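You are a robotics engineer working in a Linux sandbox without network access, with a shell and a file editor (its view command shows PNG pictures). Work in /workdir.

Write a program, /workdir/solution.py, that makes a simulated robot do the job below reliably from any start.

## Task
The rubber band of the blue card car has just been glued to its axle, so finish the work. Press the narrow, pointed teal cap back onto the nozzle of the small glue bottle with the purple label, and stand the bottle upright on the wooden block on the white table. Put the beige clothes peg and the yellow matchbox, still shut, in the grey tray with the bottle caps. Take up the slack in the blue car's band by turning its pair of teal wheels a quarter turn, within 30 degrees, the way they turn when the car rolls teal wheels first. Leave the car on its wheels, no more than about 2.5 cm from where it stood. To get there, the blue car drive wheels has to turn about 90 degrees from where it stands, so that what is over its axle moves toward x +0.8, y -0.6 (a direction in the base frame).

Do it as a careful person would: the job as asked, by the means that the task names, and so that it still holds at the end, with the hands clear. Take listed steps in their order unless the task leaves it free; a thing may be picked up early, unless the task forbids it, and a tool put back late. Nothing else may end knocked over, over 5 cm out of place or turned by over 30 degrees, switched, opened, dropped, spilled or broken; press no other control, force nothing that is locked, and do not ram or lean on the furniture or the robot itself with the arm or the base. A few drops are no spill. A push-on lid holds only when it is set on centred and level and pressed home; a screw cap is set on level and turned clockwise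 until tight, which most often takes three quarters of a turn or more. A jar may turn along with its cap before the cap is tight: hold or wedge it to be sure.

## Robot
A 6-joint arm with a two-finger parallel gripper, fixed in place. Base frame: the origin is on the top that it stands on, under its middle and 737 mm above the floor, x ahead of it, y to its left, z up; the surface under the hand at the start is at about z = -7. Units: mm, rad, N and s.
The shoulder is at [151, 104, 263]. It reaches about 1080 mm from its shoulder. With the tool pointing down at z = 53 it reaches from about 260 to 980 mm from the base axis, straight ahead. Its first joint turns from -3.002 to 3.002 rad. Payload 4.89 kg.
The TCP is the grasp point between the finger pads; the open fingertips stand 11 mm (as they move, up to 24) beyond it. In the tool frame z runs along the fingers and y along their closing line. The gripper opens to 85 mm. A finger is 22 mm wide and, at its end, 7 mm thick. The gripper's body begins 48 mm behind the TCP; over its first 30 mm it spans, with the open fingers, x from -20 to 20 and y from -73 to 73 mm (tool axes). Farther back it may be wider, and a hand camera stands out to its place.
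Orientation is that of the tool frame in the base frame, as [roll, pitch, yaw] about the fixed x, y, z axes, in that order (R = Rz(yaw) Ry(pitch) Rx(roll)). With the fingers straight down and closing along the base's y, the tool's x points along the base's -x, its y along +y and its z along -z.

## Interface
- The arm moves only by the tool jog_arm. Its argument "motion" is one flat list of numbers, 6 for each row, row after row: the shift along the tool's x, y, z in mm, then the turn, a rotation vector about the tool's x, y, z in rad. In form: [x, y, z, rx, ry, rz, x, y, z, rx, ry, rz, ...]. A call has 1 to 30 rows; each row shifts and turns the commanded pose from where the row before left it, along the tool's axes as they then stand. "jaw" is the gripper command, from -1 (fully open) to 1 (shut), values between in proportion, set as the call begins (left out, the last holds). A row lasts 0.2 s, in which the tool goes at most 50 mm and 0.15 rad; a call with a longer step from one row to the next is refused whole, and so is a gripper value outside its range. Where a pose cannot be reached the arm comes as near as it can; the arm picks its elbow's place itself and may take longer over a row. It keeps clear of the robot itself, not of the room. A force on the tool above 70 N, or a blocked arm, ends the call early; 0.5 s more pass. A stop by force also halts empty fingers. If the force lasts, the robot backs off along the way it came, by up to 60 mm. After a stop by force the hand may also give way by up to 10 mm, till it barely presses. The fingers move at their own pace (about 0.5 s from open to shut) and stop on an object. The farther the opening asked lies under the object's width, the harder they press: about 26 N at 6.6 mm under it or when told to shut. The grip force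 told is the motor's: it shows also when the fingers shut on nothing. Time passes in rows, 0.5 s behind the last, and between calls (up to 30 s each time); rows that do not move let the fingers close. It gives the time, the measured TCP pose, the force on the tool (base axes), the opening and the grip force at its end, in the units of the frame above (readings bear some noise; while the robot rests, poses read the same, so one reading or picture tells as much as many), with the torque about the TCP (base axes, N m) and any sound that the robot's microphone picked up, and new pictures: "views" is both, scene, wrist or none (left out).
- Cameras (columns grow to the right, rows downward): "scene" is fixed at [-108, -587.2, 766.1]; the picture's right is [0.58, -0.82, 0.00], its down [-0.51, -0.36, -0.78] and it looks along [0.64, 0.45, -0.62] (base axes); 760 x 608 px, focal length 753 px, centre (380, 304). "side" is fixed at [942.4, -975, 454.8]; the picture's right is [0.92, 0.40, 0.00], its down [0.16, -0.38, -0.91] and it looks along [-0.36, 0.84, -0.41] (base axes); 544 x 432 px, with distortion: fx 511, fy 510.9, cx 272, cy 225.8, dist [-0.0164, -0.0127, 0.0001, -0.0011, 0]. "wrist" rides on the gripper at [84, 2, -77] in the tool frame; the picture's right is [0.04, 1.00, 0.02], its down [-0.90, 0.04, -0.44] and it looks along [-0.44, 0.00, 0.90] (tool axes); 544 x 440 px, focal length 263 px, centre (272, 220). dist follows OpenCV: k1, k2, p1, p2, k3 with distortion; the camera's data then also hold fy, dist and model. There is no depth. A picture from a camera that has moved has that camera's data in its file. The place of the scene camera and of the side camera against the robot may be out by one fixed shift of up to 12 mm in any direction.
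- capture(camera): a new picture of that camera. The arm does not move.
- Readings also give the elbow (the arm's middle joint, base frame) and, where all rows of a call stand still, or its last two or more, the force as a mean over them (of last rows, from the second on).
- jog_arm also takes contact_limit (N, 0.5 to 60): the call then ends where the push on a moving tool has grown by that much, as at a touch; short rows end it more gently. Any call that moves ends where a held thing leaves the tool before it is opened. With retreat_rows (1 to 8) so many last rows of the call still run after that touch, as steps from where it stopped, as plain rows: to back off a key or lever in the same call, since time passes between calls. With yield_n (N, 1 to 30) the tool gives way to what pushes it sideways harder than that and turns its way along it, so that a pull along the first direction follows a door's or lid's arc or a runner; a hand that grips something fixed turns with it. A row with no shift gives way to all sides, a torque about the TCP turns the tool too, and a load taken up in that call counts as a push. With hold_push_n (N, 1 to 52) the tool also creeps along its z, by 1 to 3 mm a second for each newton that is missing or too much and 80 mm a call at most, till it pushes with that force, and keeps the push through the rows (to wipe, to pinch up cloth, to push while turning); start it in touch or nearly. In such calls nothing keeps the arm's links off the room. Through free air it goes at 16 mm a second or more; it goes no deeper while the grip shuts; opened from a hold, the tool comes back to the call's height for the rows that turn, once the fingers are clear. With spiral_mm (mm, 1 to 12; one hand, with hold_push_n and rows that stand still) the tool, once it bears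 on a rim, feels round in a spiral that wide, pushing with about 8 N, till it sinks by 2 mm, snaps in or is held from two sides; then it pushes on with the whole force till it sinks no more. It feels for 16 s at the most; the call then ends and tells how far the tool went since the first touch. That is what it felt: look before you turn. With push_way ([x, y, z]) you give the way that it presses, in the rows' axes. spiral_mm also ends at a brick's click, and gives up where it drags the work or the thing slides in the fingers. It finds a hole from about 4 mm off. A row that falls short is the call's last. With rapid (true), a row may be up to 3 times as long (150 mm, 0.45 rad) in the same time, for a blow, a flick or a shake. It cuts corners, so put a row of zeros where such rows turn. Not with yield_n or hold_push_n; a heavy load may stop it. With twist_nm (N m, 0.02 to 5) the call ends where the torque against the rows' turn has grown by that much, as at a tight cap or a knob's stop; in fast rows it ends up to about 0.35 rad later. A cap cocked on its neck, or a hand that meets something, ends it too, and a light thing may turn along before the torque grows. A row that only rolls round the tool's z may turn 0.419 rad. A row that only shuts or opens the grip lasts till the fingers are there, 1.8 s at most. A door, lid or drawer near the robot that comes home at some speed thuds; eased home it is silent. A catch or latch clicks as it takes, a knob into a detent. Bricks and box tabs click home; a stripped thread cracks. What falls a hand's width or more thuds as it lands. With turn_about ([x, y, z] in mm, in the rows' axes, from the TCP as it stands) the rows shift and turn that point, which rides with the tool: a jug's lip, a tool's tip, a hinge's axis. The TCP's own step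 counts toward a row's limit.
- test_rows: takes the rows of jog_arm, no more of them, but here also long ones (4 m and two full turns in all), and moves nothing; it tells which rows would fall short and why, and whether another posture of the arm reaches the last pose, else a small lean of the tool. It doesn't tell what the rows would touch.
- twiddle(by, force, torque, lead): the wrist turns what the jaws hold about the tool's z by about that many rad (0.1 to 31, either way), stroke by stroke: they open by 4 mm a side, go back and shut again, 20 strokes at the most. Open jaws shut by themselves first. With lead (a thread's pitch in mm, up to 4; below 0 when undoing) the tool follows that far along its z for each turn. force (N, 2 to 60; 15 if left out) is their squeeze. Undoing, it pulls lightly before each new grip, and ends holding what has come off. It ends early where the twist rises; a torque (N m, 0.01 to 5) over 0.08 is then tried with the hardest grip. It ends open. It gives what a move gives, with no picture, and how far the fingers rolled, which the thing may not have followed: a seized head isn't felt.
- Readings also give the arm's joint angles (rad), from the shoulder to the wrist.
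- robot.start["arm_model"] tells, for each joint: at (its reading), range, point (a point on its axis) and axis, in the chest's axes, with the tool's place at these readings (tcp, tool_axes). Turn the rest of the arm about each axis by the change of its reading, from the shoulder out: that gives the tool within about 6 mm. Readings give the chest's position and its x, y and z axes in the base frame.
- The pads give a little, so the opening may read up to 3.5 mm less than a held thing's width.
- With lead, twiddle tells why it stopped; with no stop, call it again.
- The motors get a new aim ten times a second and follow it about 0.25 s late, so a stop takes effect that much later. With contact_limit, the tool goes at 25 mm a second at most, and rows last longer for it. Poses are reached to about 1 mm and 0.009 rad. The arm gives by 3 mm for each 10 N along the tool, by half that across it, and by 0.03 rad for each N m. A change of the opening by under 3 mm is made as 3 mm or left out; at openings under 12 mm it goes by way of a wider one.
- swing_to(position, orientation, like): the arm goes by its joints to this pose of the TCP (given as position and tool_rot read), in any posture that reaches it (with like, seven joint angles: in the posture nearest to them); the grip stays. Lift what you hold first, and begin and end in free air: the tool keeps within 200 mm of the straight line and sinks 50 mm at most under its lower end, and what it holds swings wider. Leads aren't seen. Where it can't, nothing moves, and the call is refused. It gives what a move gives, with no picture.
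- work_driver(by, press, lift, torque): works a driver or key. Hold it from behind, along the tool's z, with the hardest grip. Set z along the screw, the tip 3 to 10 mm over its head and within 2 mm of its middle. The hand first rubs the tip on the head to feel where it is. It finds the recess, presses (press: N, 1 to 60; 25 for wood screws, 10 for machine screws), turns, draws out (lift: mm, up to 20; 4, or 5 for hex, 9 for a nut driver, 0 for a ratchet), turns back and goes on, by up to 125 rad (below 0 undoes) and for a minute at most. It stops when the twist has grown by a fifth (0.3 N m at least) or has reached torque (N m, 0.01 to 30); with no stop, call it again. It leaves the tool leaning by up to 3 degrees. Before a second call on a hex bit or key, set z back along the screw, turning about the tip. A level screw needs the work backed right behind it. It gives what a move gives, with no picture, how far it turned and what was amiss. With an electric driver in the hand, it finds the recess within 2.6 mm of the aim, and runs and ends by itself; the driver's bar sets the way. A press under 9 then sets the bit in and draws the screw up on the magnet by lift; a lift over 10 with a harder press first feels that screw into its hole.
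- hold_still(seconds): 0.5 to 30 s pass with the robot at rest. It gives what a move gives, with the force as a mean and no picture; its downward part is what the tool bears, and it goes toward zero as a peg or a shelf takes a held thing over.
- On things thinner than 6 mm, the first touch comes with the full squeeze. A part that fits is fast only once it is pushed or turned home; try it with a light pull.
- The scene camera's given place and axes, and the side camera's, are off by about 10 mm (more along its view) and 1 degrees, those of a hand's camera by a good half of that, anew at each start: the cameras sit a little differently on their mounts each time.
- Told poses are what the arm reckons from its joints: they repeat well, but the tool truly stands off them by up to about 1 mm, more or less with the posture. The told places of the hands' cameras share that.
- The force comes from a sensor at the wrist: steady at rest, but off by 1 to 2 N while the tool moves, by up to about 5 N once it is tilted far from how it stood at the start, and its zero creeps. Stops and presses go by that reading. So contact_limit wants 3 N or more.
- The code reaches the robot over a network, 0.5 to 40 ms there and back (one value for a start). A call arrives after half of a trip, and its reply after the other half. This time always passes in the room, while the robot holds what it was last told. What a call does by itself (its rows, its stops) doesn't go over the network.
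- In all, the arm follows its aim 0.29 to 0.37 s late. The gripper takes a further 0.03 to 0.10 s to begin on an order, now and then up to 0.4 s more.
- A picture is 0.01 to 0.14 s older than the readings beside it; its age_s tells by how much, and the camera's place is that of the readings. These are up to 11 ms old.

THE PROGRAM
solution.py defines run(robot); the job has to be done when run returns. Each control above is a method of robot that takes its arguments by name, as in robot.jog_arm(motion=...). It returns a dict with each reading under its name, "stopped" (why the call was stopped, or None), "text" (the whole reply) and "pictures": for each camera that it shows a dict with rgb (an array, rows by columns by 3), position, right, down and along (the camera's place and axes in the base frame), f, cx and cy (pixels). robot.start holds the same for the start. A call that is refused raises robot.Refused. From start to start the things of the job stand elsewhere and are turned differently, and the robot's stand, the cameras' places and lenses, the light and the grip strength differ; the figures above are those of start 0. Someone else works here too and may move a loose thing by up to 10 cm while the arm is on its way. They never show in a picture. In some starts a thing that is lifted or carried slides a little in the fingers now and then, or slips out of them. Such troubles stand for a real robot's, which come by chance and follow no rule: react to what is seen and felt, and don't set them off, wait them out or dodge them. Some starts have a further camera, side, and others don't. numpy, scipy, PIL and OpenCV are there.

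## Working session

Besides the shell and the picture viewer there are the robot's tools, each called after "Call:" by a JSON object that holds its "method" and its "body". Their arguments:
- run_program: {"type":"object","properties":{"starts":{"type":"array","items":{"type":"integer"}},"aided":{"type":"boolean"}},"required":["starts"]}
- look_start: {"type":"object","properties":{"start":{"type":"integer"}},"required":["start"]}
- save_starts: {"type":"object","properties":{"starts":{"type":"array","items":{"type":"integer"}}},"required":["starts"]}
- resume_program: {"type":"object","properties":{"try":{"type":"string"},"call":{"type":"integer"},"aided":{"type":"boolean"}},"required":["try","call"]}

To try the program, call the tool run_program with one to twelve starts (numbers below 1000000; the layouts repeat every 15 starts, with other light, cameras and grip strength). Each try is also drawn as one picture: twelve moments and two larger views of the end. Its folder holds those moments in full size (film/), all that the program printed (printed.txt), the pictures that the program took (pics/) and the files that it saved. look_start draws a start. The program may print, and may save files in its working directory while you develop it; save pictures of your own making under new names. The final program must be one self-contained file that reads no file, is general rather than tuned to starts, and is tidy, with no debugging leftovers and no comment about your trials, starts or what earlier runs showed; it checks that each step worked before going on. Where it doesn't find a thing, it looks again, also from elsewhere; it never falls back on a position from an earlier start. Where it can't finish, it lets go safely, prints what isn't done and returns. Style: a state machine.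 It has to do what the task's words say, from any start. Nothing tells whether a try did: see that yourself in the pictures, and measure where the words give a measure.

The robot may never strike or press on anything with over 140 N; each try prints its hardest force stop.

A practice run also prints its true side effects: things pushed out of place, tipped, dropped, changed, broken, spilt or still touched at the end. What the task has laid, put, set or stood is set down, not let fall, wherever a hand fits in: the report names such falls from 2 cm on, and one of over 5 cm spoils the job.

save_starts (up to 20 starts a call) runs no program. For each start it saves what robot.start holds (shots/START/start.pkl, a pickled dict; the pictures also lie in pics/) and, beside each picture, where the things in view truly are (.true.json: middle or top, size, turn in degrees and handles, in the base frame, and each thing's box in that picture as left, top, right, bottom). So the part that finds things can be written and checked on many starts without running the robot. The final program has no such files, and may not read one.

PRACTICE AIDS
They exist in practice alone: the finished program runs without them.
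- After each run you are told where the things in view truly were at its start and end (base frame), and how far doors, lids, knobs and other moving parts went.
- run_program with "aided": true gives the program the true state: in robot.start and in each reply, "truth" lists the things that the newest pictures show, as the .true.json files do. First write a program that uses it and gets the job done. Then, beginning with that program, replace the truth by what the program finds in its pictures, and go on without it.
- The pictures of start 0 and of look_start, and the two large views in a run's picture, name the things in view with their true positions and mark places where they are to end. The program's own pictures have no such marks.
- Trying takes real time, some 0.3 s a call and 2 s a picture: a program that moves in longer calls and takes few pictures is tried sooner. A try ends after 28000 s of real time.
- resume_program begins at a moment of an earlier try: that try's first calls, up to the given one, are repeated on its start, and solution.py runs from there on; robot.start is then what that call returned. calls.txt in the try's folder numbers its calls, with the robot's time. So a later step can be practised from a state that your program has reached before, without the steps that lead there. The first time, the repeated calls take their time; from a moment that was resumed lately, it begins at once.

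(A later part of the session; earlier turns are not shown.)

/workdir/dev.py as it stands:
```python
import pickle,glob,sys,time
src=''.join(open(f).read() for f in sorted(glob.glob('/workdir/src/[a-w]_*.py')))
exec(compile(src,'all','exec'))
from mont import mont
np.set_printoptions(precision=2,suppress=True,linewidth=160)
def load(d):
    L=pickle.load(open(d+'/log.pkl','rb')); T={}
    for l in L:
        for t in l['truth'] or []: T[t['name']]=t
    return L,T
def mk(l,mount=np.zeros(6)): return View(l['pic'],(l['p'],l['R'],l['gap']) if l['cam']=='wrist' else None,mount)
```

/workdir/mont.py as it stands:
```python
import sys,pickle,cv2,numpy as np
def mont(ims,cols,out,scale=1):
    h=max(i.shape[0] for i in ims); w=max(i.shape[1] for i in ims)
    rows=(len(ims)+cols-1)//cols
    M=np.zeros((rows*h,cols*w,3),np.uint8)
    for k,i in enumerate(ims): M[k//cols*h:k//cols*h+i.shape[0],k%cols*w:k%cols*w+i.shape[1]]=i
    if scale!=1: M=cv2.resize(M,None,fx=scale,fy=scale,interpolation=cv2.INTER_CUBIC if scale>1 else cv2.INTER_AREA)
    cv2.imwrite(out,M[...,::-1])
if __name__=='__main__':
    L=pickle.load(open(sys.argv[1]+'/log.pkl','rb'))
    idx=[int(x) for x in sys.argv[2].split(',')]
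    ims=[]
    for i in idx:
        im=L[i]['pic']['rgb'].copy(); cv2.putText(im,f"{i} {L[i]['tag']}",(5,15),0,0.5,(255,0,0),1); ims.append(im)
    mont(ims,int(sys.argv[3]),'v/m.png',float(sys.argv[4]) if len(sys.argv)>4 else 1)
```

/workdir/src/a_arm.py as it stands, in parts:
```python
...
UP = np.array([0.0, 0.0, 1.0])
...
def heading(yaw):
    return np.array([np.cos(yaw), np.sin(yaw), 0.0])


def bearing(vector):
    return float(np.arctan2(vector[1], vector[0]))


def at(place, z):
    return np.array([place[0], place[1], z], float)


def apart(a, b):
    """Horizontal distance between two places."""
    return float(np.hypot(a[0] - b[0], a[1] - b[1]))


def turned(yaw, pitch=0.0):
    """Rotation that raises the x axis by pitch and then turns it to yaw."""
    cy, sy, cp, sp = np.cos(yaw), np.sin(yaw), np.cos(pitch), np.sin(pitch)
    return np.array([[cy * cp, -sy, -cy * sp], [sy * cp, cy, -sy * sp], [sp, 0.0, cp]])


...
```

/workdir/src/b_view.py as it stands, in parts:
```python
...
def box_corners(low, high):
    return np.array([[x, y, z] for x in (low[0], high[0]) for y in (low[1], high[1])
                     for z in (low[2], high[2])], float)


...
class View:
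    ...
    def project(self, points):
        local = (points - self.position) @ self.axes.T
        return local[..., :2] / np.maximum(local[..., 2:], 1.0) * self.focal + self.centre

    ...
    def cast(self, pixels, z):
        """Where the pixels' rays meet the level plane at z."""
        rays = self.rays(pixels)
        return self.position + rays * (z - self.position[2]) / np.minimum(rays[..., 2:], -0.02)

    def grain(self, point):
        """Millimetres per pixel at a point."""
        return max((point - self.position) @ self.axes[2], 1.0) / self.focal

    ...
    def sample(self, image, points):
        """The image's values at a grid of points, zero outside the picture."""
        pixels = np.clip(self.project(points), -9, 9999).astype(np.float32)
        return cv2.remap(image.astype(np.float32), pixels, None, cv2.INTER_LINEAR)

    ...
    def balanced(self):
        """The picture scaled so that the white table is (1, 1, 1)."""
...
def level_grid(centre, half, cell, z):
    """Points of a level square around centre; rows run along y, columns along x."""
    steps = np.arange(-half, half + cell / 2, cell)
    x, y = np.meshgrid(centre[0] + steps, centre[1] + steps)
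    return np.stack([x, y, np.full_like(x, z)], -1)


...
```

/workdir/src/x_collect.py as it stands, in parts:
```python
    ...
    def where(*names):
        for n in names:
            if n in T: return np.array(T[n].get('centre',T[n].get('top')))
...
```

View /workdir/v/m.png

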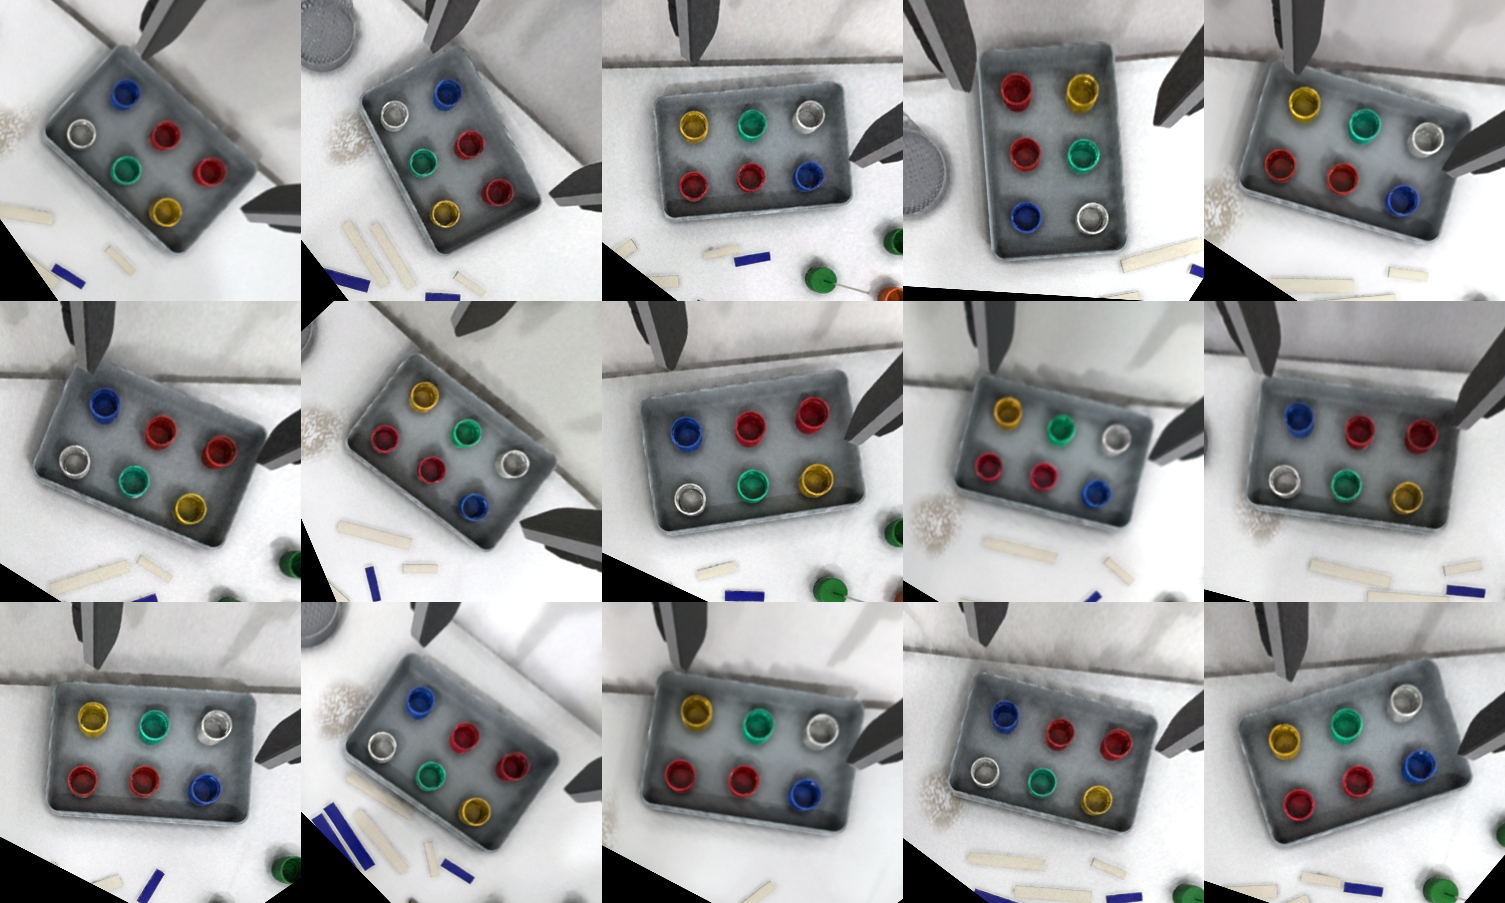

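```bash
cd /workdir; cat > src/c_fit.py <<'E'


# ---------------------------------------------------------------- outlines

# Least and greatest hue in degrees, and least saturation.
COLOURS = {
    "cap": (171, 203, 0.26),
    "label": (247, 290, 0.14),
    "wood": (20, 47, 0.22),
    "yellow": (42, 64, 0.38),
    "card": (226, 254, 0.36),
    "wheel": (147, 176, 0.28),
}
COMPASS = np.array([heading(angle)[:2] for angle in np.linspace(0, 2 * np.pi, 32, endpoint=False)])


def coloured(view, colour):
    low, high, least = COLOURS[colour]
    hue, saturation, value = view.hsv
    return (hue >= low) & (hue <= high) & (saturation > least) & (saturation * value > 0.045)


def disc(radius):
    width = 2 * int(round(radius)) + 1
    return cv2.getStructuringElement(cv2.MORPH_ELLIPSE, (width, width))


def morph(mask, operation, radius):
    return cv2.morphologyEx(mask.astype(np.uint8), operation, disc(radius)) > 0


class Blob:
    """A patch of a picture, and the rectangle that it covers on the level plane at z."""

    def __init__(self, view, contour, z):
        self.view, self.pixels = view, contour.reshape(-1, 2)
        self.area = cv2.contourArea(contour) + cv2.arcLength(contour, True) / 2
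        self.extent = (self.pixels @ COMPASS.T).max(0) + 0.25
        centre, sides, angle = cv2.minAreaRect(view.cast(self.pixels, z)[:, :2].astype(np.float32))
        self.centre = at(centre, z)
        self.grain = view.grain(self.centre)
        self.length, self.width = max(sides) + self.grain, min(sides) + self.grain
        self.yaw = np.radians(angle) + (np.pi / 2 if sides[1] > sides[0] else 0.0)


def blobs_of(view, mask, z, lengths):
    contours, _ = cv2.findContours(mask.astype(np.uint8), cv2.RETR_EXTERNAL, cv2.CHAIN_APPROX_SIMPLE)
    blobs = [Blob(view, contour, z) for contour in contours if cv2.contourArea(contour) >= 8]
    return [blob for blob in blobs if lengths[0] <= blob.length <= lengths[1]]


def fit_outline(blobs, shape, guess, spread):
    """Fit a convex shape(parameters, view) to blobs, with the parameters held near their guess.

    Gives the parameters and a misfit that is about 1 or less for the right thing.
    """
    guess, spread = np.array(guess, float), np.array(spread, float)

    def errors(steps):
        parameters = guess + steps * spread
        gaps = [((blob.view.project(shape(parameters, blob.view)) @ COMPASS.T).max(0) - blob.extent)
                / np.hypot(0.8, 0.6 / blob.grain) for blob in blobs]
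        return np.r_[np.concatenate(gaps), steps]

    fit = least_squares(errors, np.zeros(len(guess)), diff_step=None, max_nfev=30, ftol=1e-4)
    parameters = guess + fit.x * spread
    hulls = [cv2.convexHull(blob.view.project(shape(parameters, blob.view)).astype(np.float32)) for blob in blobs]
    filled = min(blob.area / max(cv2.contourArea(hull), 1.0) for blob, hull in zip(blobs, hulls))
    outline = np.mean(fit.fun[:-len(guess)] ** 2)
    return parameters, float(np.sqrt(outline + fit.x @ fit.x / 6) + 6 * max(0.0, 0.7 - filled))


def lathe(profile, foot, axis, scale=1.0):
    """Points on the rings (height, radius) of a round thing."""
    across = np.cross(axis, UP if abs(axis[2]) < 0.7 else heading(0.0))
    across /= np.linalg.norm(across)
    ring = COMPASS @ np.array([across, np.cross(axis, across)])
    return np.concatenate([foot + scale * (height * axis + radius * ring) for height, radius in profile])
E
cat > t_shape.py <<'E'
from dev import *
def near(v,mask,c,z,lens):
    B=blobs_of(v,mask,z,lens); return min(B,key=lambda b:apart(b.centre,c)) if B else None
R={}
for d in sorted(glob.glob('runs/00[56]*')):
    L,T=load(d); m=np.load(d+'/mount.npy'); z0=T['matchbox']['foot_top_z'][0]; sc=T['cap tray']['size'][0]/200
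    def views(n,tag=''): return [mk(l,m) for l in L if l['tag'].startswith(n) and l['tag'].endswith(tag)]
    c=np.array(T['instant glue cap']['centre']); B=[near(v,coloured(v,'cap'),c,z0+14,(10,60)) for v in views('instant glue cap','low')]
    p,e=fit_outline(B,lambda p,v:lathe([(0,p[2]),(p[5]*.35,p[3]),(p[5],p[4])],at(p,z0+p[6]),UP,sc),[c[0],c[1],8.5,8,5.5,29,0],[9,9,2,2,2,3,3])
    one=[fit_outline([b],lambda q,v:lathe([(0,p[2]),(p[5]*.35,p[3]),(p[5],p[4])],at(q,z0+p[6]),UP,sc),c[:2],[9,9])[0] for b in B]
    R.setdefault('cap',[]).append([*(p[:2]-c[:2]),*p[2:],e,*(one[0]-one[1])])
    c=np.array(T['instant glue bottle']['centre']); B=[near(v,morph(coloured(v,'label'),cv2.MORPH_CLOSE,2),c,z0+14,(10,60)) for v in views('instant glue bottle','low')]
    def lab(p,v):
        foot=at(p,z0); t=bearing(v.position-foot); w=np.arccos(p[2]*sc/apart(v.position,foot))
        return np.array([foot+sc*(h*UP+p[2]*heading(t+a)) for h in p[3:5] for a in np.linspace(-w,w,15)])
    p,e=fit_outline(B,lab,[c[0],c[1],11,3,26],[9,9,2,3,5])
    R.setdefault('label',[]).append([*(p[:2]-c[:2]),*p[2:],e,T['instant glue bottle']['size'][2]/sc])
    for n,col,g in (('matchbox','yellow',(53,37,15)),('wooden block','wood',(90,70,22)),('beige clothes peg','wood',(70,17,10)),('rubber band car','card',(87,42,19))):
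        t=T[n]; c=np.array(t['centre']); B=[near(v,morph(coloured(v,col),cv2.MORPH_CLOSE,2),c,z0+g[2],(30,130)) for v in views(n)]
        def sh(p,v):
            K=box_corners((-.5,-.5,0 if col=='wood' else 1),(.5,.5,1))*p[3:6]*sc; K[:,1]*=1+np.sign(K[:,0])*p[6]
            return K@turned(p[2]).T+at(p,z0)
        if None in B: print(d,n,'missing'); continue
        p,e=fit_outline(B,sh,[c[0],c[1],np.radians(t['yaw']),*g,0],[9,9,.3,9,9,5,.3])
        R.setdefault(n,[]).append([*(turned(p[2]).T@at(p[:2]-c[:2],0))[:2],np.degrees(p[2])-t['yaw'],*p[3:],e])
    t=T['blue car drive wheels']; c=np.array(t['centre']); ax=np.array(t['axis']); cc=np.array(T['rubber band car']['centre'])
    for s in(1,-1):
        B=[near(v,morph(coloured(v,'wheel'),cv2.MORPH_CLOSE,2),c+30*s*ax,z0+14,(15,50)) for v in views('rubber band car')]
        p,e=fit_outline(B,lambda p,v:lathe([(-p[4]/2,p[3]),(p[4]/2,p[3])],p[:3],ax/np.linalg.norm(ax),sc),[*(c+30*s*ax),14.5,10],[9,9,5,3,3])
        R.setdefault(f'wheel{s}',[]).append([*(turned(np.radians(T['rubber band car']['yaw'])).T@(p[:3]-at(cc,z0)))/sc,*p[3:],e])
for n,a in R.items(): print(n,'\n  med',np.median(a,0),'\n  std',np.std(a,0))
E
python3 t_shape.py
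```

```text
Traceback (most recent call last):
  File "/workdir/t_shape.py", line 16, in <module>
    p,e=fit_outline(B,lab,[c[0],c[1],11,3,26],[9,9,2,3,5])
        ~~~~~~~~~~~^^^^^^^^^^^^^^^^^^^^^^^^^^^^^^^^^^^^^^^
  File "all", line 468, in fit_outline
  File "all", line 464, in errors
AttributeError: 'NoneType' object has no attribute 'view'
```

```bash
cd /workdir; cat > t_lab.py <<'E'
from dev import *
ims=[]
for d in sorted(glob.glob('runs/00[56]*')):
    L,T=load(d); m=np.load(d+'/mount.npy'); t=T['instant glue bottle']
    for l in L:
        if l['tag'].startswith('instant glue bottle'):
            v=mk(l,m); u=v.project(at(t['centre'],t['foot_top_z'][0]+20)).round().astype(int)
            im=np.clip(v.balanced*220,0,255).astype(np.uint8); k=coloured(v,'label')
            s=np.s_[u[1]-27:u[1]+27,u[0]-27:u[0]+27]
            a=cv2.resize(im[s],None,fx=3,fy=3,interpolation=cv2.INTER_NEAREST); b=cv2.resize(k[s].astype(np.uint8),None,fx=3,fy=3,interpolation=cv2.INTER_NEAREST)
            cv2.drawContours(a,cv2.findContours(b,cv2.RETR_LIST,cv2.CHAIN_APPROX_NONE)[0],-1,(0,255,0)); ims.append(a)
mont(ims,9,'v/m.png')
E
python3 t_lab.py
```

```text
(no output)
```

View /workdir/v/m.png

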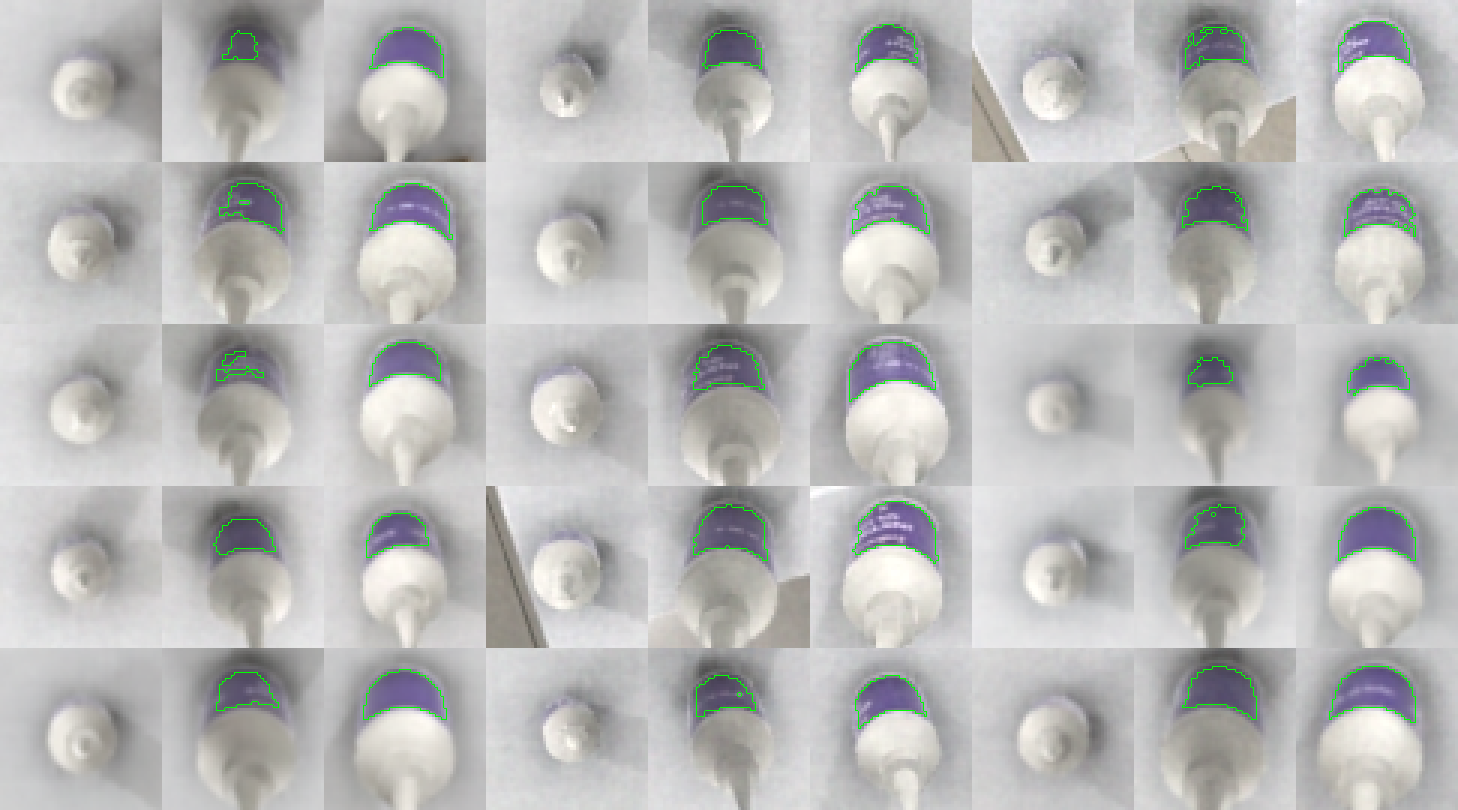

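```bash
cd /workdir; sed -i 's/"label": (247, 290, 0.14)/"label": (240, 300, 0.085)/; s/saturation \* value > 0.045/saturation * value > 0.028/' src/c_fit.py; python3 t_shape.py
```

```text
runs/006_start21 rubber band car missingTraceback (most recent call last):
  File "/workdir/t_shape.py", line 29, in <module>
    p,e=fit_outline(B,lambda p,v:lathe([(-p[4]/2,p[3]),(p[4]/2,p[3])],p[:3],ax/np.linalg.norm(ax),sc),[*(c+30*s*ax),14.5,10],[9,9,5,3,3])
        ~~~~~~~~~~~^^^^^^^^^^^^^^^^^^^^^^^^^^^^^^^^^^^^^^^^^^^^^^^^^^^^^^^^^^^^^^^^^^^^^^^^^^^^^^^^^^^^^^^^^^^^^^^^^^^^^^^^^^^^^^^^^^^^^^
  File "all", line 468, in fit_outline
    return func(*args, **kwargs)
    vector_fun = VectorFunction(
        fun_wrapped,
    ...<6 lines>...
        workers=workers
    )
    self._update_fun()
    ~~~~~~~~~~~~~~~~^^
    self.f = self.fun_wrapped(xp_copy(self.x))
             ~~~~~~~~~~~~~~~~^^^^^^^^^^^^^^^^^
    return np.atleast_1d(self.fun(x))
                         ~~~~~~~~^^^
    return self.f(x, *self.args, **self.kwargs)
           ~~~~~~^^^^^^^^^^^^^^^^^^^^^^^^^^^^^^
  File "all", line 464, in errors
AttributeError: 'NoneType' object has no attribute 'view'
```

```bash
cd /workdir; sed -i 's/^        p,e=fit_outline(B,lambda p,v:lathe(\[(-p/        if None in B: continue\n&/' t_shape.py; python3 t_shape.py; cat > t_car.py <<'E'
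from dev import *
ims=[]
for d in sorted(glob.glob('runs/00[56]*')):
    L,T=load(d); m=np.load(d+'/mount.npy'); t=T['rubber band car']
    for l in L:
        if l['tag'].startswith('rubber band car'):
            v=mk(l,m); G=level_grid(t['centre'],70,.7,t['foot_top_z'][1])
            a=np.clip(v.sample(v.balanced,G)*200,0,255).astype(np.uint8)
            for col,c in(('card',(255,255,0)),('wheel',(255,0,0))):
                cv2.drawContours(a,cv2.findContours((v.sample(coloured(v,col),G)>.5).astype(np.uint8),cv2.RETR_LIST,cv2.CHAIN_APPROX_NONE)[0],-1,c)
            ims.append(a)
mont(ims,8,'v/m.png')
E
python3 t_car.py
```

```text
runs/006_start21 rubber band car missing
runs/006_start26 rubber band car missing
runs/006_start28 rubber band car missing
cap 
  med [ 0.02  0.08  7.07  6.96  5.68 28.63 -0.82  0.49 -0.15  0.09] 
  std [0.4  0.41 0.11 0.18 0.12 0.36 0.43 0.05 0.3  0.13]
label 
  med [ 0.05  0.28 10.36  2.82 16.36  0.99 67.94] 
  std [0.58 0.55 0.21 0.56 1.85 0.26 0.32]
matchbox 
  med [ 0.09 -0.16  0.13 52.75 37.04 14.19  0.    0.54] 
  std [0.99 0.95 0.29 0.7  0.55 2.   0.01 0.12]
wooden block 
  med [-0.25  0.25 -0.26 87.71 68.46 21.62 -0.01  0.4 ] 
  std [0.49 0.57 0.38 0.7  0.44 1.07 0.   0.07]
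beige clothes peg 
  med [-0.33 -4.52  0.37 66.95 13.47  9.65 -0.2   0.63] 
  std [0.58 0.91 0.73 2.88 0.89 1.55 0.03 0.06]
rubber band car 
  med [-0.49 -6.5   0.06 84.48 26.07 21.2   0.11  2.82] 
  std [ 3.01  4.51  0.78  4.76  8.89 11.53  0.09  2.65]
wheel1 
  med [41.01 33.78 14.55 13.39  8.18  0.51] 
  std [0.37 0.45 0.86 0.14 0.27 0.06]
wheel-1 
  med [ 41.1  -28.05  15.29  12.78   7.88   0.53] 
  std [0.46 0.46 0.49 0.21 0.46 0.05]
```

View /workdir/v/m.png

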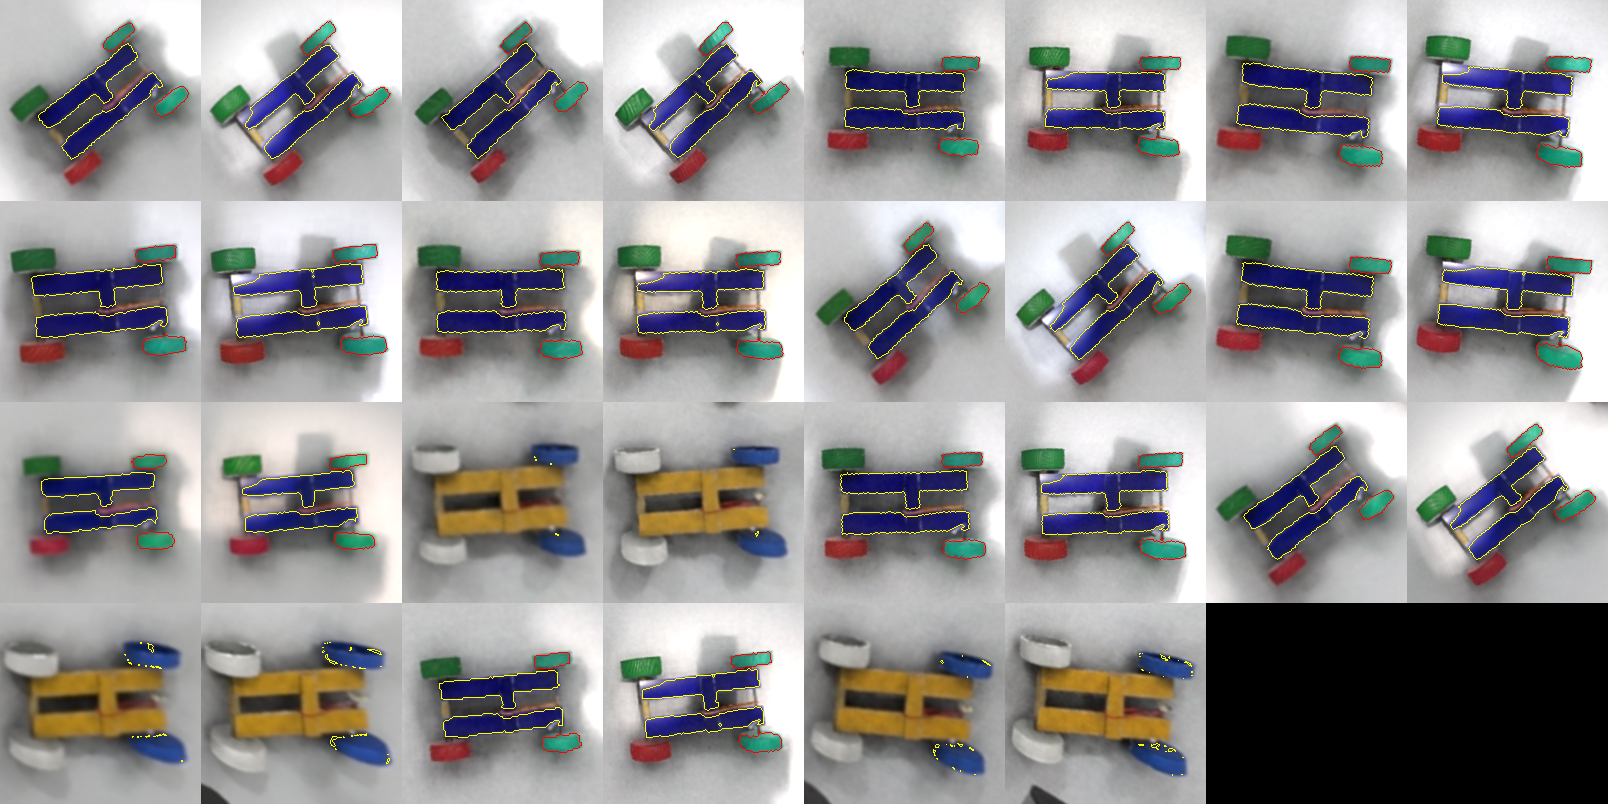

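```bash
cd /workdir; cat > src/c_fit.py <<'E'


# ---------------------------------------------------------------- outlines

@dataclass(frozen=True)
class Colour:
    """Hues (degrees) and least saturation of single pixels, and the ranges for a whole patch."""
    hues: tuple
    least: float
    patch_hues: tuple
    patch_saturations: tuple

    def mask(self, view):
        hue, saturation, value = view.hsv
        return ((hue >= self.hues[0]) & (hue <= self.hues[1])
                & (saturation > self.least) & (saturation * value > 0.028))

    def suits(self, blob):
        hue, saturation = blob.tone
        return (self.patch_hues[0] <= hue <= self.patch_hues[1]
                and self.patch_saturations[0] <= saturation <= self.patch_saturations[1])


CAP_TEAL = Colour((168, 205), 0.22, (173, 198), (0.3, 1.0))
WHEEL_TEAL = Colour((145, 178), 0.25, (148, 174), (0.3, 1.0))
PURPLE = Colour((238, 300), 0.09, (248, 280), (0.12, 0.62))
WOOD = Colour((20, 47), 0.19, (28, 43), (0.22, 0.58))
YELLOW = Colour((41, 66), 0.36, (44, 58), (0.42, 1.0))
BLUE = Colour((224, 256), 0.3, (231, 250), (0.42, 1.0))

COMPASS = np.array([heading(angle)[:2] for angle in np.linspace(0, 2 * np.pi, 32, endpoint=False)])


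def morph(mask, operation, radius):
    width = 2 * int(round(radius)) + 1
    kernel = cv2.getStructuringElement(cv2.MORPH_ELLIPSE, (width, width))
    return cv2.morphologyEx(mask.astype(np.uint8), operation, kernel) > 0


class Blob:
    """A patch of a picture, and the rectangle that it covers on the level plane at z."""

    def __init__(self, view, contour, z):
        self.view, self.pixels = view, contour.reshape(-1, 2)
        self.area = cv2.contourArea(contour) + cv2.arcLength(contour, True) / 2
        self.extent = (self.pixels @ COMPASS.T).max(0) + 0.25
        centre, sides, angle = cv2.minAreaRect(view.cast(self.pixels, z)[:, :2].astype(np.float32))
        self.centre = at(centre, z)
        self.grain = view.grain(self.centre)
        self.length, self.width = max(sides) + self.grain, min(sides) + self.grain
        self.yaw = np.radians(angle) + (np.pi / 2 if sides[1] > sides[0] else 0.0)

    @cached_property
    def tone(self):
        """Hue and saturation of the patch's more vivid half."""
        inside = cv2.fillPoly(np.zeros(self.view.rgb.shape[:2], np.uint8), [self.pixels], 1) > 0
        vividness = self.view.vividness[inside]
        colour = np.median(self.view.balanced[inside][vividness >= np.median(vividness)], 0)
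        return cv2.cvtColor(colour[None, None], cv2.COLOR_RGB2HSV)[0, 0, :2]


def blobs_of(view, mask, z, lengths):
    contours, _ = cv2.findContours(mask.astype(np.uint8), cv2.RETR_LIST, cv2.CHAIN_APPROX_SIMPLE)
    blobs = [Blob(view, contour, z) for contour in contours if cv2.contourArea(contour, True) <= -8]
    return [blob for blob in blobs if lengths[0] <= blob.length <= lengths[1] and blob.grain < 3.2]


def sightings(views, colour, z, lengths, tidy=lambda view, mask: morph(mask, cv2.MORPH_CLOSE, 1)):
    """Groups of patches of this colour and length, one from each view, that lie at one place."""
    found = [[blob for blob in blobs_of(view, tidy(view, colour.mask(view)), z, lengths) if colour.suits(blob)]
             for view in views]
    for blob in found[0] if all(found) else []:
        group = [min(blobs, key=lambda other: apart(other.centre, blob.centre)) for blobs in found]
        if all(apart(other.centre, blob.centre) < 50 for other in group):
            yield group


def fit_outline(blobs, shape, guess, spread):
    """Fit a convex shape(parameters, view) to blobs, with the parameters held near their guess.

    Gives the parameters and a misfit that is about 1 or less for the right thing.
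    """
    guess, spread = np.array(guess, float), np.array(spread, float)

    def errors(steps):
        parameters = guess + steps * spread
        gaps = [((blob.view.project(shape(parameters, blob.view)) @ COMPASS.T).max(0) - blob.extent)
                / np.hypot(0.8, 0.6 / blob.grain) for blob in blobs]
        return np.r_[np.concatenate(gaps), 2 * steps]

    fit = least_squares(errors, np.zeros(len(guess)), max_nfev=30, ftol=1e-4)
    parameters = guess + fit.x * spread
    hulls = [cv2.convexHull(blob.view.project(shape(parameters, blob.view)).astype(np.float32)) for blob in blobs]
    filled = min(blob.area / max(cv2.contourArea(hull), 1.0) for blob, hull in zip(blobs, hulls))
    outline = np.mean(fit.fun[:-len(guess)] ** 2)
    return parameters, float(np.sqrt(outline + fit.x @ fit.x / 6) + 6 * max(0.0, 0.6 - filled))


def lathe(profile, foot, axis, scale=1.0):
    """Points on the rings (height, radius) of a round thing."""
    across = np.cross(axis, UP if abs(axis[2]) < 0.7 else heading(0.0))
    across /= np.linalg.norm(across)
    ring = COMPASS @ np.array([across, np.cross(axis, across)])
    return np.concatenate([foot + scale * (height * axis + radius * ring) for height, radius in profile])
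E
cat > src/d_things.py <<'E'


# ---------------------------------------------------------------- the things

# Usual sizes; each fit finds the actual one.
CAP_PROFILE = ((0.0, 7.4), (10.0, 7.2), (29.0, 5.8))
CAP_SIZE = np.array([16.0, 16.0, 29.0])
BOTTLE_SIZE = np.array([22.0, 22.0, 68.0])
CAP_SEAT = 43.0
LABEL_HEIGHTS, LABEL_RADIUS = (2.5, 25.0), 10.8
BLOCK_SIZE = np.array([89.0, 69.0, 22.0])
PEG_SIZE = np.array([69.0, 14.5, 10.0])
MATCHBOX_SIZE = np.array([53.0, 37.0, 15.0])
CHASSIS_SIZE = np.array([87.0, 42.0, 19.5])
WHEEL_RADIUS = 14.55
TRAY_SIZE = np.array([200.0, 130.0, 20.0])
UNIT_BOX = box_corners((-0.5, -0.5, 0.0), (0.5, 0.5, 1.0))


@dataclass(frozen=True)
class Thing:
    """A thing as seen: the middle of its underside, and its size along yaw, across and up.

    A thing that does not rest on its usual face has fallen; yaw then points from base to top.
    """
    foot: np.ndarray
    yaw: float
    size: np.ndarray
    scale: float
    misfit: float
    fallen: bool = False

    @property
    def top(self):
        return self.foot[2] + self.size[2]

    def local(self, points):
        return (points - self.foot) @ turned(self.yaw)

    def inset(self, points):
        """How far the points lie inside the footprint."""
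        return (self.size[:2] / 2 - np.abs(self.local(points)[..., :2])).min(-1)

    def corners(self, margin=0.0):
        return UNIT_BOX * (self.size + [2 * margin, 2 * margin, 0]) @ turned(self.yaw).T + self.foot


def fit_thing(blobs, table, shape, size, yaw=0.0, fallen=False):
    """Fit shape(foot, yaw, scale, view). Only several views can tell what the thing rests on."""
    spread = [25.0, 25.0, 25.0 if len(blobs) > 1 else 0.5, 2.0, 0.06]
    fit, misfit = fit_outline(blobs, lambda p, view: shape(p[:3], p[3], p[4], view),
                              [*at(blobs[0].centre, table), yaw, 1.0], spread)
    sunk = max(0.0, table - 6.0 - fit[2])
    return Thing(fit[:3], fit[3], size * fit[4], fit[4], misfit + sunk / 5, fallen)


def find_cap(views, table):
    def standing(foot, yaw, scale, view):
        return lathe(CAP_PROFILE, foot, UP, scale)

    def lying(foot, yaw, scale, view):
        base = foot + scale * (CAP_SIZE[0] / 2 * UP - CAP_SIZE[2] / 2 * heading(yaw))
        return lathe(CAP_PROFILE, base, turned(yaw, -0.05)[:, 0], scale)

    for blobs in sightings(views, CAP_TEAL, table + 12, (11, 75)):
        yield fit_thing(blobs, table, standing, CAP_SIZE)
        for yaw in (blobs[0].yaw, blobs[0].yaw + np.pi):
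            yield fit_thing(blobs, table, lying, CAP_SIZE[::-1], yaw, fallen=True)


def label_points(base, axis, scale, view):
    """The edges of that part of the bottle's label which faces the camera."""
    sideways = np.cross(axis, view.position - base)
    distance = np.linalg.norm(sideways) + 1e-6
    angles = np.linspace(-1, 1, 15)[:, None] * (np.arccos(min(LABEL_RADIUS * scale / distance, 0.95)) - 0.2)
    arc = (np.cos(angles) * np.cross(sideways, axis) + np.sin(angles) * sideways) * LABEL_RADIUS / distance
    return np.concatenate([base + scale * (height * axis + arc) for height in LABEL_HEIGHTS])


def find_bottle(views, table):
    def standing(foot, yaw, scale, view):
        return label_points(foot, UP, scale, view)

    def lying(middle, yaw, scale, view):
        base = middle + scale * (LABEL_RADIUS * UP - np.mean(LABEL_HEIGHTS) * heading(yaw))
        return label_points(base, heading(yaw), scale, view)

    def neck_shows(label, yaw):
        along, across = np.meshgrid(np.arange(18.0, 50.0), np.arange(-12.0, 13.0))
        strip = np.stack([along, across, np.full_like(along, LABEL_RADIUS)], -1) @ turned(yaw).T + label.foot
        return sum(np.abs(np.diff(view.sample(view.balanced, strip), axis=0)).mean() for view in views)

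    def tidy(view, mask):
        return morph(morph(mask, cv2.MORPH_OPEN, 1), cv2.MORPH_CLOSE, 3)

    for blobs in sightings(views, PURPLE, table + 14, (12, 80), tidy):
        yield fit_thing(blobs, table, standing, BOTTLE_SIZE)
        for yaw in blobs[0].yaw + np.arange(4) * np.pi / 4:
            label = fit_thing(blobs, table, lying, BOTTLE_SIZE[::-1], yaw, fallen=True)
            yaw = max((label.yaw, label.yaw + np.pi), key=lambda way: neck_shows(label, way))
            onward = label.scale * (BOTTLE_SIZE[2] / 2 - np.mean(LABEL_HEIGHTS))
            yield replace(label, foot=label.foot + onward * heading(yaw), yaw=yaw, misfit=label.misfit + 0.2)


def solid(size, taper=0.0):
    """The shape of a box that narrows along its length."""
    corners = UNIT_BOX * size
    corners[:, 1] *= 1 - taper * np.sign(corners[:, 0])
    return lambda foot, yaw, scale, view: scale * corners @ turned(yaw).T + foot


def face(size, axis):
    """The shape of whichever of a box's two faces across that axis is nearer to the camera."""
    def shape(foot, yaw, scale, view):
        corners = solid(size)(foot, yaw, scale, view)
        faces = corners[UNIT_BOX[:, axis] > 0.1], corners[UNIT_BOX[:, axis] < 0.1]
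        return min(faces, key=lambda points: np.linalg.norm(points.mean(0) - view.position))
    return shape


def pixels_for(view, table, length):
    """About how many pixels a length on the table takes up."""
    return length * view.focal / (1.15 * (view.position[2] - table))


def find_block(views, table):
    def tidy(view, mask):
        mask = morph(mask, cv2.MORPH_CLOSE, 1)
        core = morph(mask, cv2.MORPH_OPEN, pixels_for(view, table, 13))
        return mask & morph(core, cv2.MORPH_DILATE, pixels_for(view, table, 5))

    for blobs in sightings(views, WOOD, table + 15, (65, 150), tidy):
        for yaw in (blobs[0].yaw, blobs[0].yaw + np.pi / 2):
            yield fit_thing(blobs, table, solid(BLOCK_SIZE), BLOCK_SIZE, yaw)


def find_peg(views, table):
    def without_neighbours(view, mask):
        bulky = morph(mask, cv2.MORPH_OPEN, pixels_for(view, table, 18))
        others = morph(bulky | (view.vividness > 0.56), cv2.MORPH_DILATE, 2)
        return morph(mask & ~others, cv2.MORPH_CLOSE, 1)

    def without_sticks(view, mask):
        mask = without_neighbours(view, mask)
        return mask & morph(morph(mask, cv2.MORPH_OPEN, pixels_for(view, table, 2.5)), cv2.MORPH_DILATE, 2)

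    on_edge = PEG_SIZE[[0, 2, 1]]
    for tidy in (without_neighbours, without_sticks):
        for blobs in sightings(views, WOOD, table + 6, (48, 100), tidy):
            for yaw in (blobs[0].yaw, blobs[0].yaw + np.pi):
                yield fit_thing(blobs, table, solid(PEG_SIZE, taper=0.2), PEG_SIZE, yaw)
            yield fit_thing(blobs, table, solid(on_edge), on_edge, blobs[0].yaw)


def find_matchbox(views, table):
    for blobs in sightings(views, YELLOW, table + 15, (35, 110), lambda view, mask: morph(mask, cv2.MORPH_CLOSE, 2)):
        for yaw in (blobs[0].yaw, blobs[0].yaw + np.pi / 2):
            yield fit_thing(blobs, table, face(MATCHBOX_SIZE, 2), MATCHBOX_SIZE, yaw)
            for size in (MATCHBOX_SIZE[[0, 2, 1]], MATCHBOX_SIZE[[1, 2, 0]]):
                on_edge = fit_thing(blobs, table, face(size, 1), size, yaw, fallen=True)
                yield replace(on_edge, misfit=on_edge.misfit + 0.3)


def find_car(views, table):
    """The blue chassis; its yaw points to the teal wheels."""
    def tidy(view, mask):
        return morph(morph(mask, cv2.MORPH_OPEN, 1), cv2.MORPH_CLOSE, pixels_for(view, table, 14))

    wheels = [blobs[0].centre for blobs in sightings(views[:1], WHEEL_TEAL, table + WHEEL_RADIUS, (14, 60))]
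    for blobs in sightings(views, BLUE, table + CHASSIS_SIZE[2], (60, 120), tidy):
        car = fit_thing(blobs, table, face(CHASSIS_SIZE, 2), CHASSIS_SIZE, blobs[0].yaw)
        ahead = [car.local(wheel)[0] for wheel in wheels if 30 < apart(wheel, car.foot) < 72]
        if ahead and abs(np.mean(ahead)) > 25:
            yield replace(car, yaw=car.yaw + (np.pi if np.mean(ahead) < 0 else 0.0))


def vivid_discs(view, z):
    return blobs_of(view, morph(view.vividness > 0.3, cv2.MORPH_CLOSE, 1), z, (20, 58))


def find_tray(views, table):
    """A dark rectangle around a cluster of coloured bottle caps."""
    view, rim = views[-1], table + TRAY_SIZE[2]
    caps = np.array([blob.centre for blob in vivid_discs(view, table + 10) if blob.width > 16]).reshape(-1, 3)
    run = np.linspace(-0.8, 0.8, 14)
    normals = np.repeat([[1.0, 0, 0], [-1, 0, 0], [0, 1, 0], [0, -1, 0]], len(run), 0)
    border = (normals + np.tile(run, 4)[:, None] * normals[:, [1, 0, 2]]) * TRAY_SIZE / 2
    shade = np.log(view.hsv[2])

    def contrast(trials, depth):
        axes = Rotation.from_euler("z", trials[:, 2:3]).as_matrix().transpose(0, 2, 1)
        middles = np.c_[trials[:, :2], np.full(len(trials), rim)][:, None]
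        outer, inner = [(border * trials[:, 3, None, None] + side * normals) @ axes + middles
                        for side in (depth, -depth)]
        seen = view.sample(view.clear, outer) * view.sample(view.clear, inner)
        step = np.tanh((view.sample(shade, outer) - view.sample(shade, inner)) / 0.35)
        return np.where(seen > 0.99, step, 0.2).mean(1)

    seeds = []
    for cap in caps:
        cluster = caps[np.linalg.norm(caps - cap, axis=1) < 110]
        if len(cluster) >= 3 and all(apart(cluster.mean(0), seed) > 30 for seed in seeds):
            seeds.append(cluster.mean(0))
    for seed in seeds:
        best = np.array([seed[0], seed[1], 0.0, 1.0])
        for reach, counts, depth in (((50, 50, 1.5, 0), (11, 11, 24, 1), 11.0), ((9, 9, 0.1, 0.1), (7, 7, 7, 7), 5.0),
                                     ((3, 3, 0.03, 0.03), (7, 7, 7, 7), 2.5)):
            steps = np.meshgrid(*[np.linspace(-far, far, count) for far, count in zip(reach, counts)])
            trials = best + np.stack(steps, -1).reshape(-1, 4)
            scores = contrast(trials, depth)
            best = trials[scores.argmax()]
        clarity = contrast(best[None], 6.0)[0]
        tray = Thing(at(best, table), best[2], TRAY_SIZE * best[3], best[3], 3.5 * (1 - clarity))
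        floor = view.outline(tray.corners(-15.0)) & view.clear
        if np.sum(tray.inset(caps) > 8) >= 3 and floor.any() and np.median(view.vividness[floor]) < 0.2:
            yield tray


FINDERS = {"cap": find_cap, "bottle": find_bottle, "block": find_block, "peg": find_peg,
           "matchbox": find_matchbox, "car": find_car, "tray": find_tray}


def find(kind, views, table, worst=2.0):
    """The things of that kind in the views, the best match first."""
    things = []
    for thing in sorted(FINDERS[kind](views, table), key=lambda thing: thing.misfit):
        if thing.misfit < worst and all(apart(thing.foot, other.foot) > 35 for other in things):
            things.append(thing)
    return things
E
cat > t_find.py <<'E'
from dev import *
N={'cap':'instant glue cap','bottle':'instant glue bottle','block':'wooden block','peg':'beige clothes peg','matchbox':'matchbox','car':'rubber band car','tray':'cap tray'}
kinds=sys.argv[1].split(',') if len(sys.argv)>1 else N
S={k:dict(tp=[],fp=[],close=[],t=0,scene=0,cal=0) for k in kinds}
for d in sorted(glob.glob('runs/00[56]*')):
    L,T=load(d); m=np.load(d+'/mount.npy'); z0=T['matchbox']['foot_top_z'][0]
    T['rubber band car']=dict(centre=(np.array(T['blue car drive wheels']['centre'])+T['blue car front wheels']['centre'])/2)
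    V=[(l,mk(l,m)) for l in L]
    for k in kinds:
        c=T[N[k]]['centre']; t=time.time(); cal=0
        for i,(l,v) in enumerate(V):
            if i>6 and not l['tag'].startswith(N[k]): continue
            F=find(k,[v],z0,3)
            for f in F:
                good=apart(f.foot,c)<(20 if l['cam']=='wrist' else 60)
                S[k]['tp' if good else 'fp'].append((round(f.misfit,2),d[14:],i,f.foot[:2].round().tolist(),f.fallen))
                if good and i==0 and f.misfit<2: S[k]['scene']+=1
                if good and 3<=i<=6 and f.misfit<2: cal=1
        S[k]['cal']+=cal; S[k]['t']+=time.time()-t
        F=find(k,[v for l,v in V if l['tag'].startswith(N[k])][-2:],z0,3)
        if F: f=F[0]; S[k]['close'].append([*(f.foot-at(c,z0)),f.scale/T['cap tray']['size'][0]*200,f.misfit,f.fallen])
for k,s in S.items():
    print(k,'scene',s['scene'],'cal',s['cal'],'tp',len(s['tp']),np.percentile([x[0] for x in s['tp']],[50,90,100]),'t',round(s['t']/15,1),'close',len(s['close']),np.mean(s['close'],0),np.std(s['close'],0),np.max(s['close'],0)[4].round(2))
    print('    fp',len(s['fp']),sorted(s['fp'])[:5])
E
python3 t_find.py
```

```text
cap scene 15 cal 15 tp 132 [0.37 0.81 1.22] t 0.2 close 15 [ 0.11  0.06 -0.55  0.98  0.45  0.  ] [0.4  0.42 0.44 0.01 0.14 0.  ] 0.75
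    fp 15 [(0.48, '14', 0, [595.0, 282.0], True), (0.75, '23', 1, [1114.0, 447.0], True), (0.76, '21', 2, [512.0, 217.0], True), (0.86, '17', 2, [554.0, -215.0], True), (0.93, '14', 2, [578.0, 329.0], False)]
bottle scene 14 cal 15 tp 110 [0.68 1.27 2.59] t 0.2 close 15 [ 0.27  0.18 -2.45  0.91  1.08  0.  ] [0.59 0.53 0.95 0.02 0.34 0.  ] 1.84
    fp 2 [(1.81, '27', 0, [297.0, 379.0], False), (2.7, '28', 0, [485.0, 299.0], False)]
block scene 15 cal 15 tp 89 [0.6  1.06 2.73] t 0.1 close 15 [-0.48  0.14  0.25  0.99  0.54  0.  ] [0.84 0.54 2.64 0.01 0.11 0.  ] 0.84
    fp 0 []
peg scene 15 cal 15 tp 122 [0.61 1.15 2.26] t 0.3 close 15 [-0.29  1.27  1.47  0.97  0.63  0.  ] [3.57 2.94 2.58 0.04 0.14 0.  ] 1.0
    fp 88 [(0.72, '27', 2, [889.0, 494.0], False), (0.74, '23', 2, [916.0, 588.0], False), (0.82, '1', 2, [858.0, -67.0], False), (0.95, '24', 2, [814.0, 28.0], False), (1.06, '7', 0, [-780.0, 593.0], False)]
matchbox scene 15 cal 15 tp 113 [0.63 0.87 2.7 ] t 0.2 close 15 [-0.14  0.28 -1.83  1.    0.69  0.  ] [1.83 0.56 2.97 0.01 0.17 0.  ] 1.17
    fp 28 [(1.4, '26', 2, [177.0, 670.0], False), (1.42, '10', 2, [191.0, 599.0], False), (1.44, '20', 0, [48.0, 199.0], False), (1.65, '19', 2, [193.0, 642.0], False), (1.65, '21', 0, [4.0, 217.0], False)]
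car scene 15 cal 15 tp 117 [0.97 1.73 2.25] t 0.1 close 12 [-0.67  0.59  3.02  0.96  1.48  0.  ] [0.68 0.45 1.39 0.01 0.12 0.  ] 1.65
    fp 0 []
tray scene 10 cal 2 tp 52 [1.04 1.68 2.1 ] t 1.0 close 15 [-0.26  0.88  0.    0.98  0.94  0.  ] [1.74 3.6  0.   0.02 0.39 0.  ] 1.61
    fp 61 [(np.float32(0.4), '17', 0, [557.0, 261.0], False), (np.float32(0.79), '19', 1, [226.0, 693.0], False), (np.float32(0.96), '28', 0, [76.0, 623.0], False), (np.float32(1.13), '3', 0, [238.0, 638.0], False), (np.float32(1.15), '20', 0, [165.0, 582.0], False)]
```

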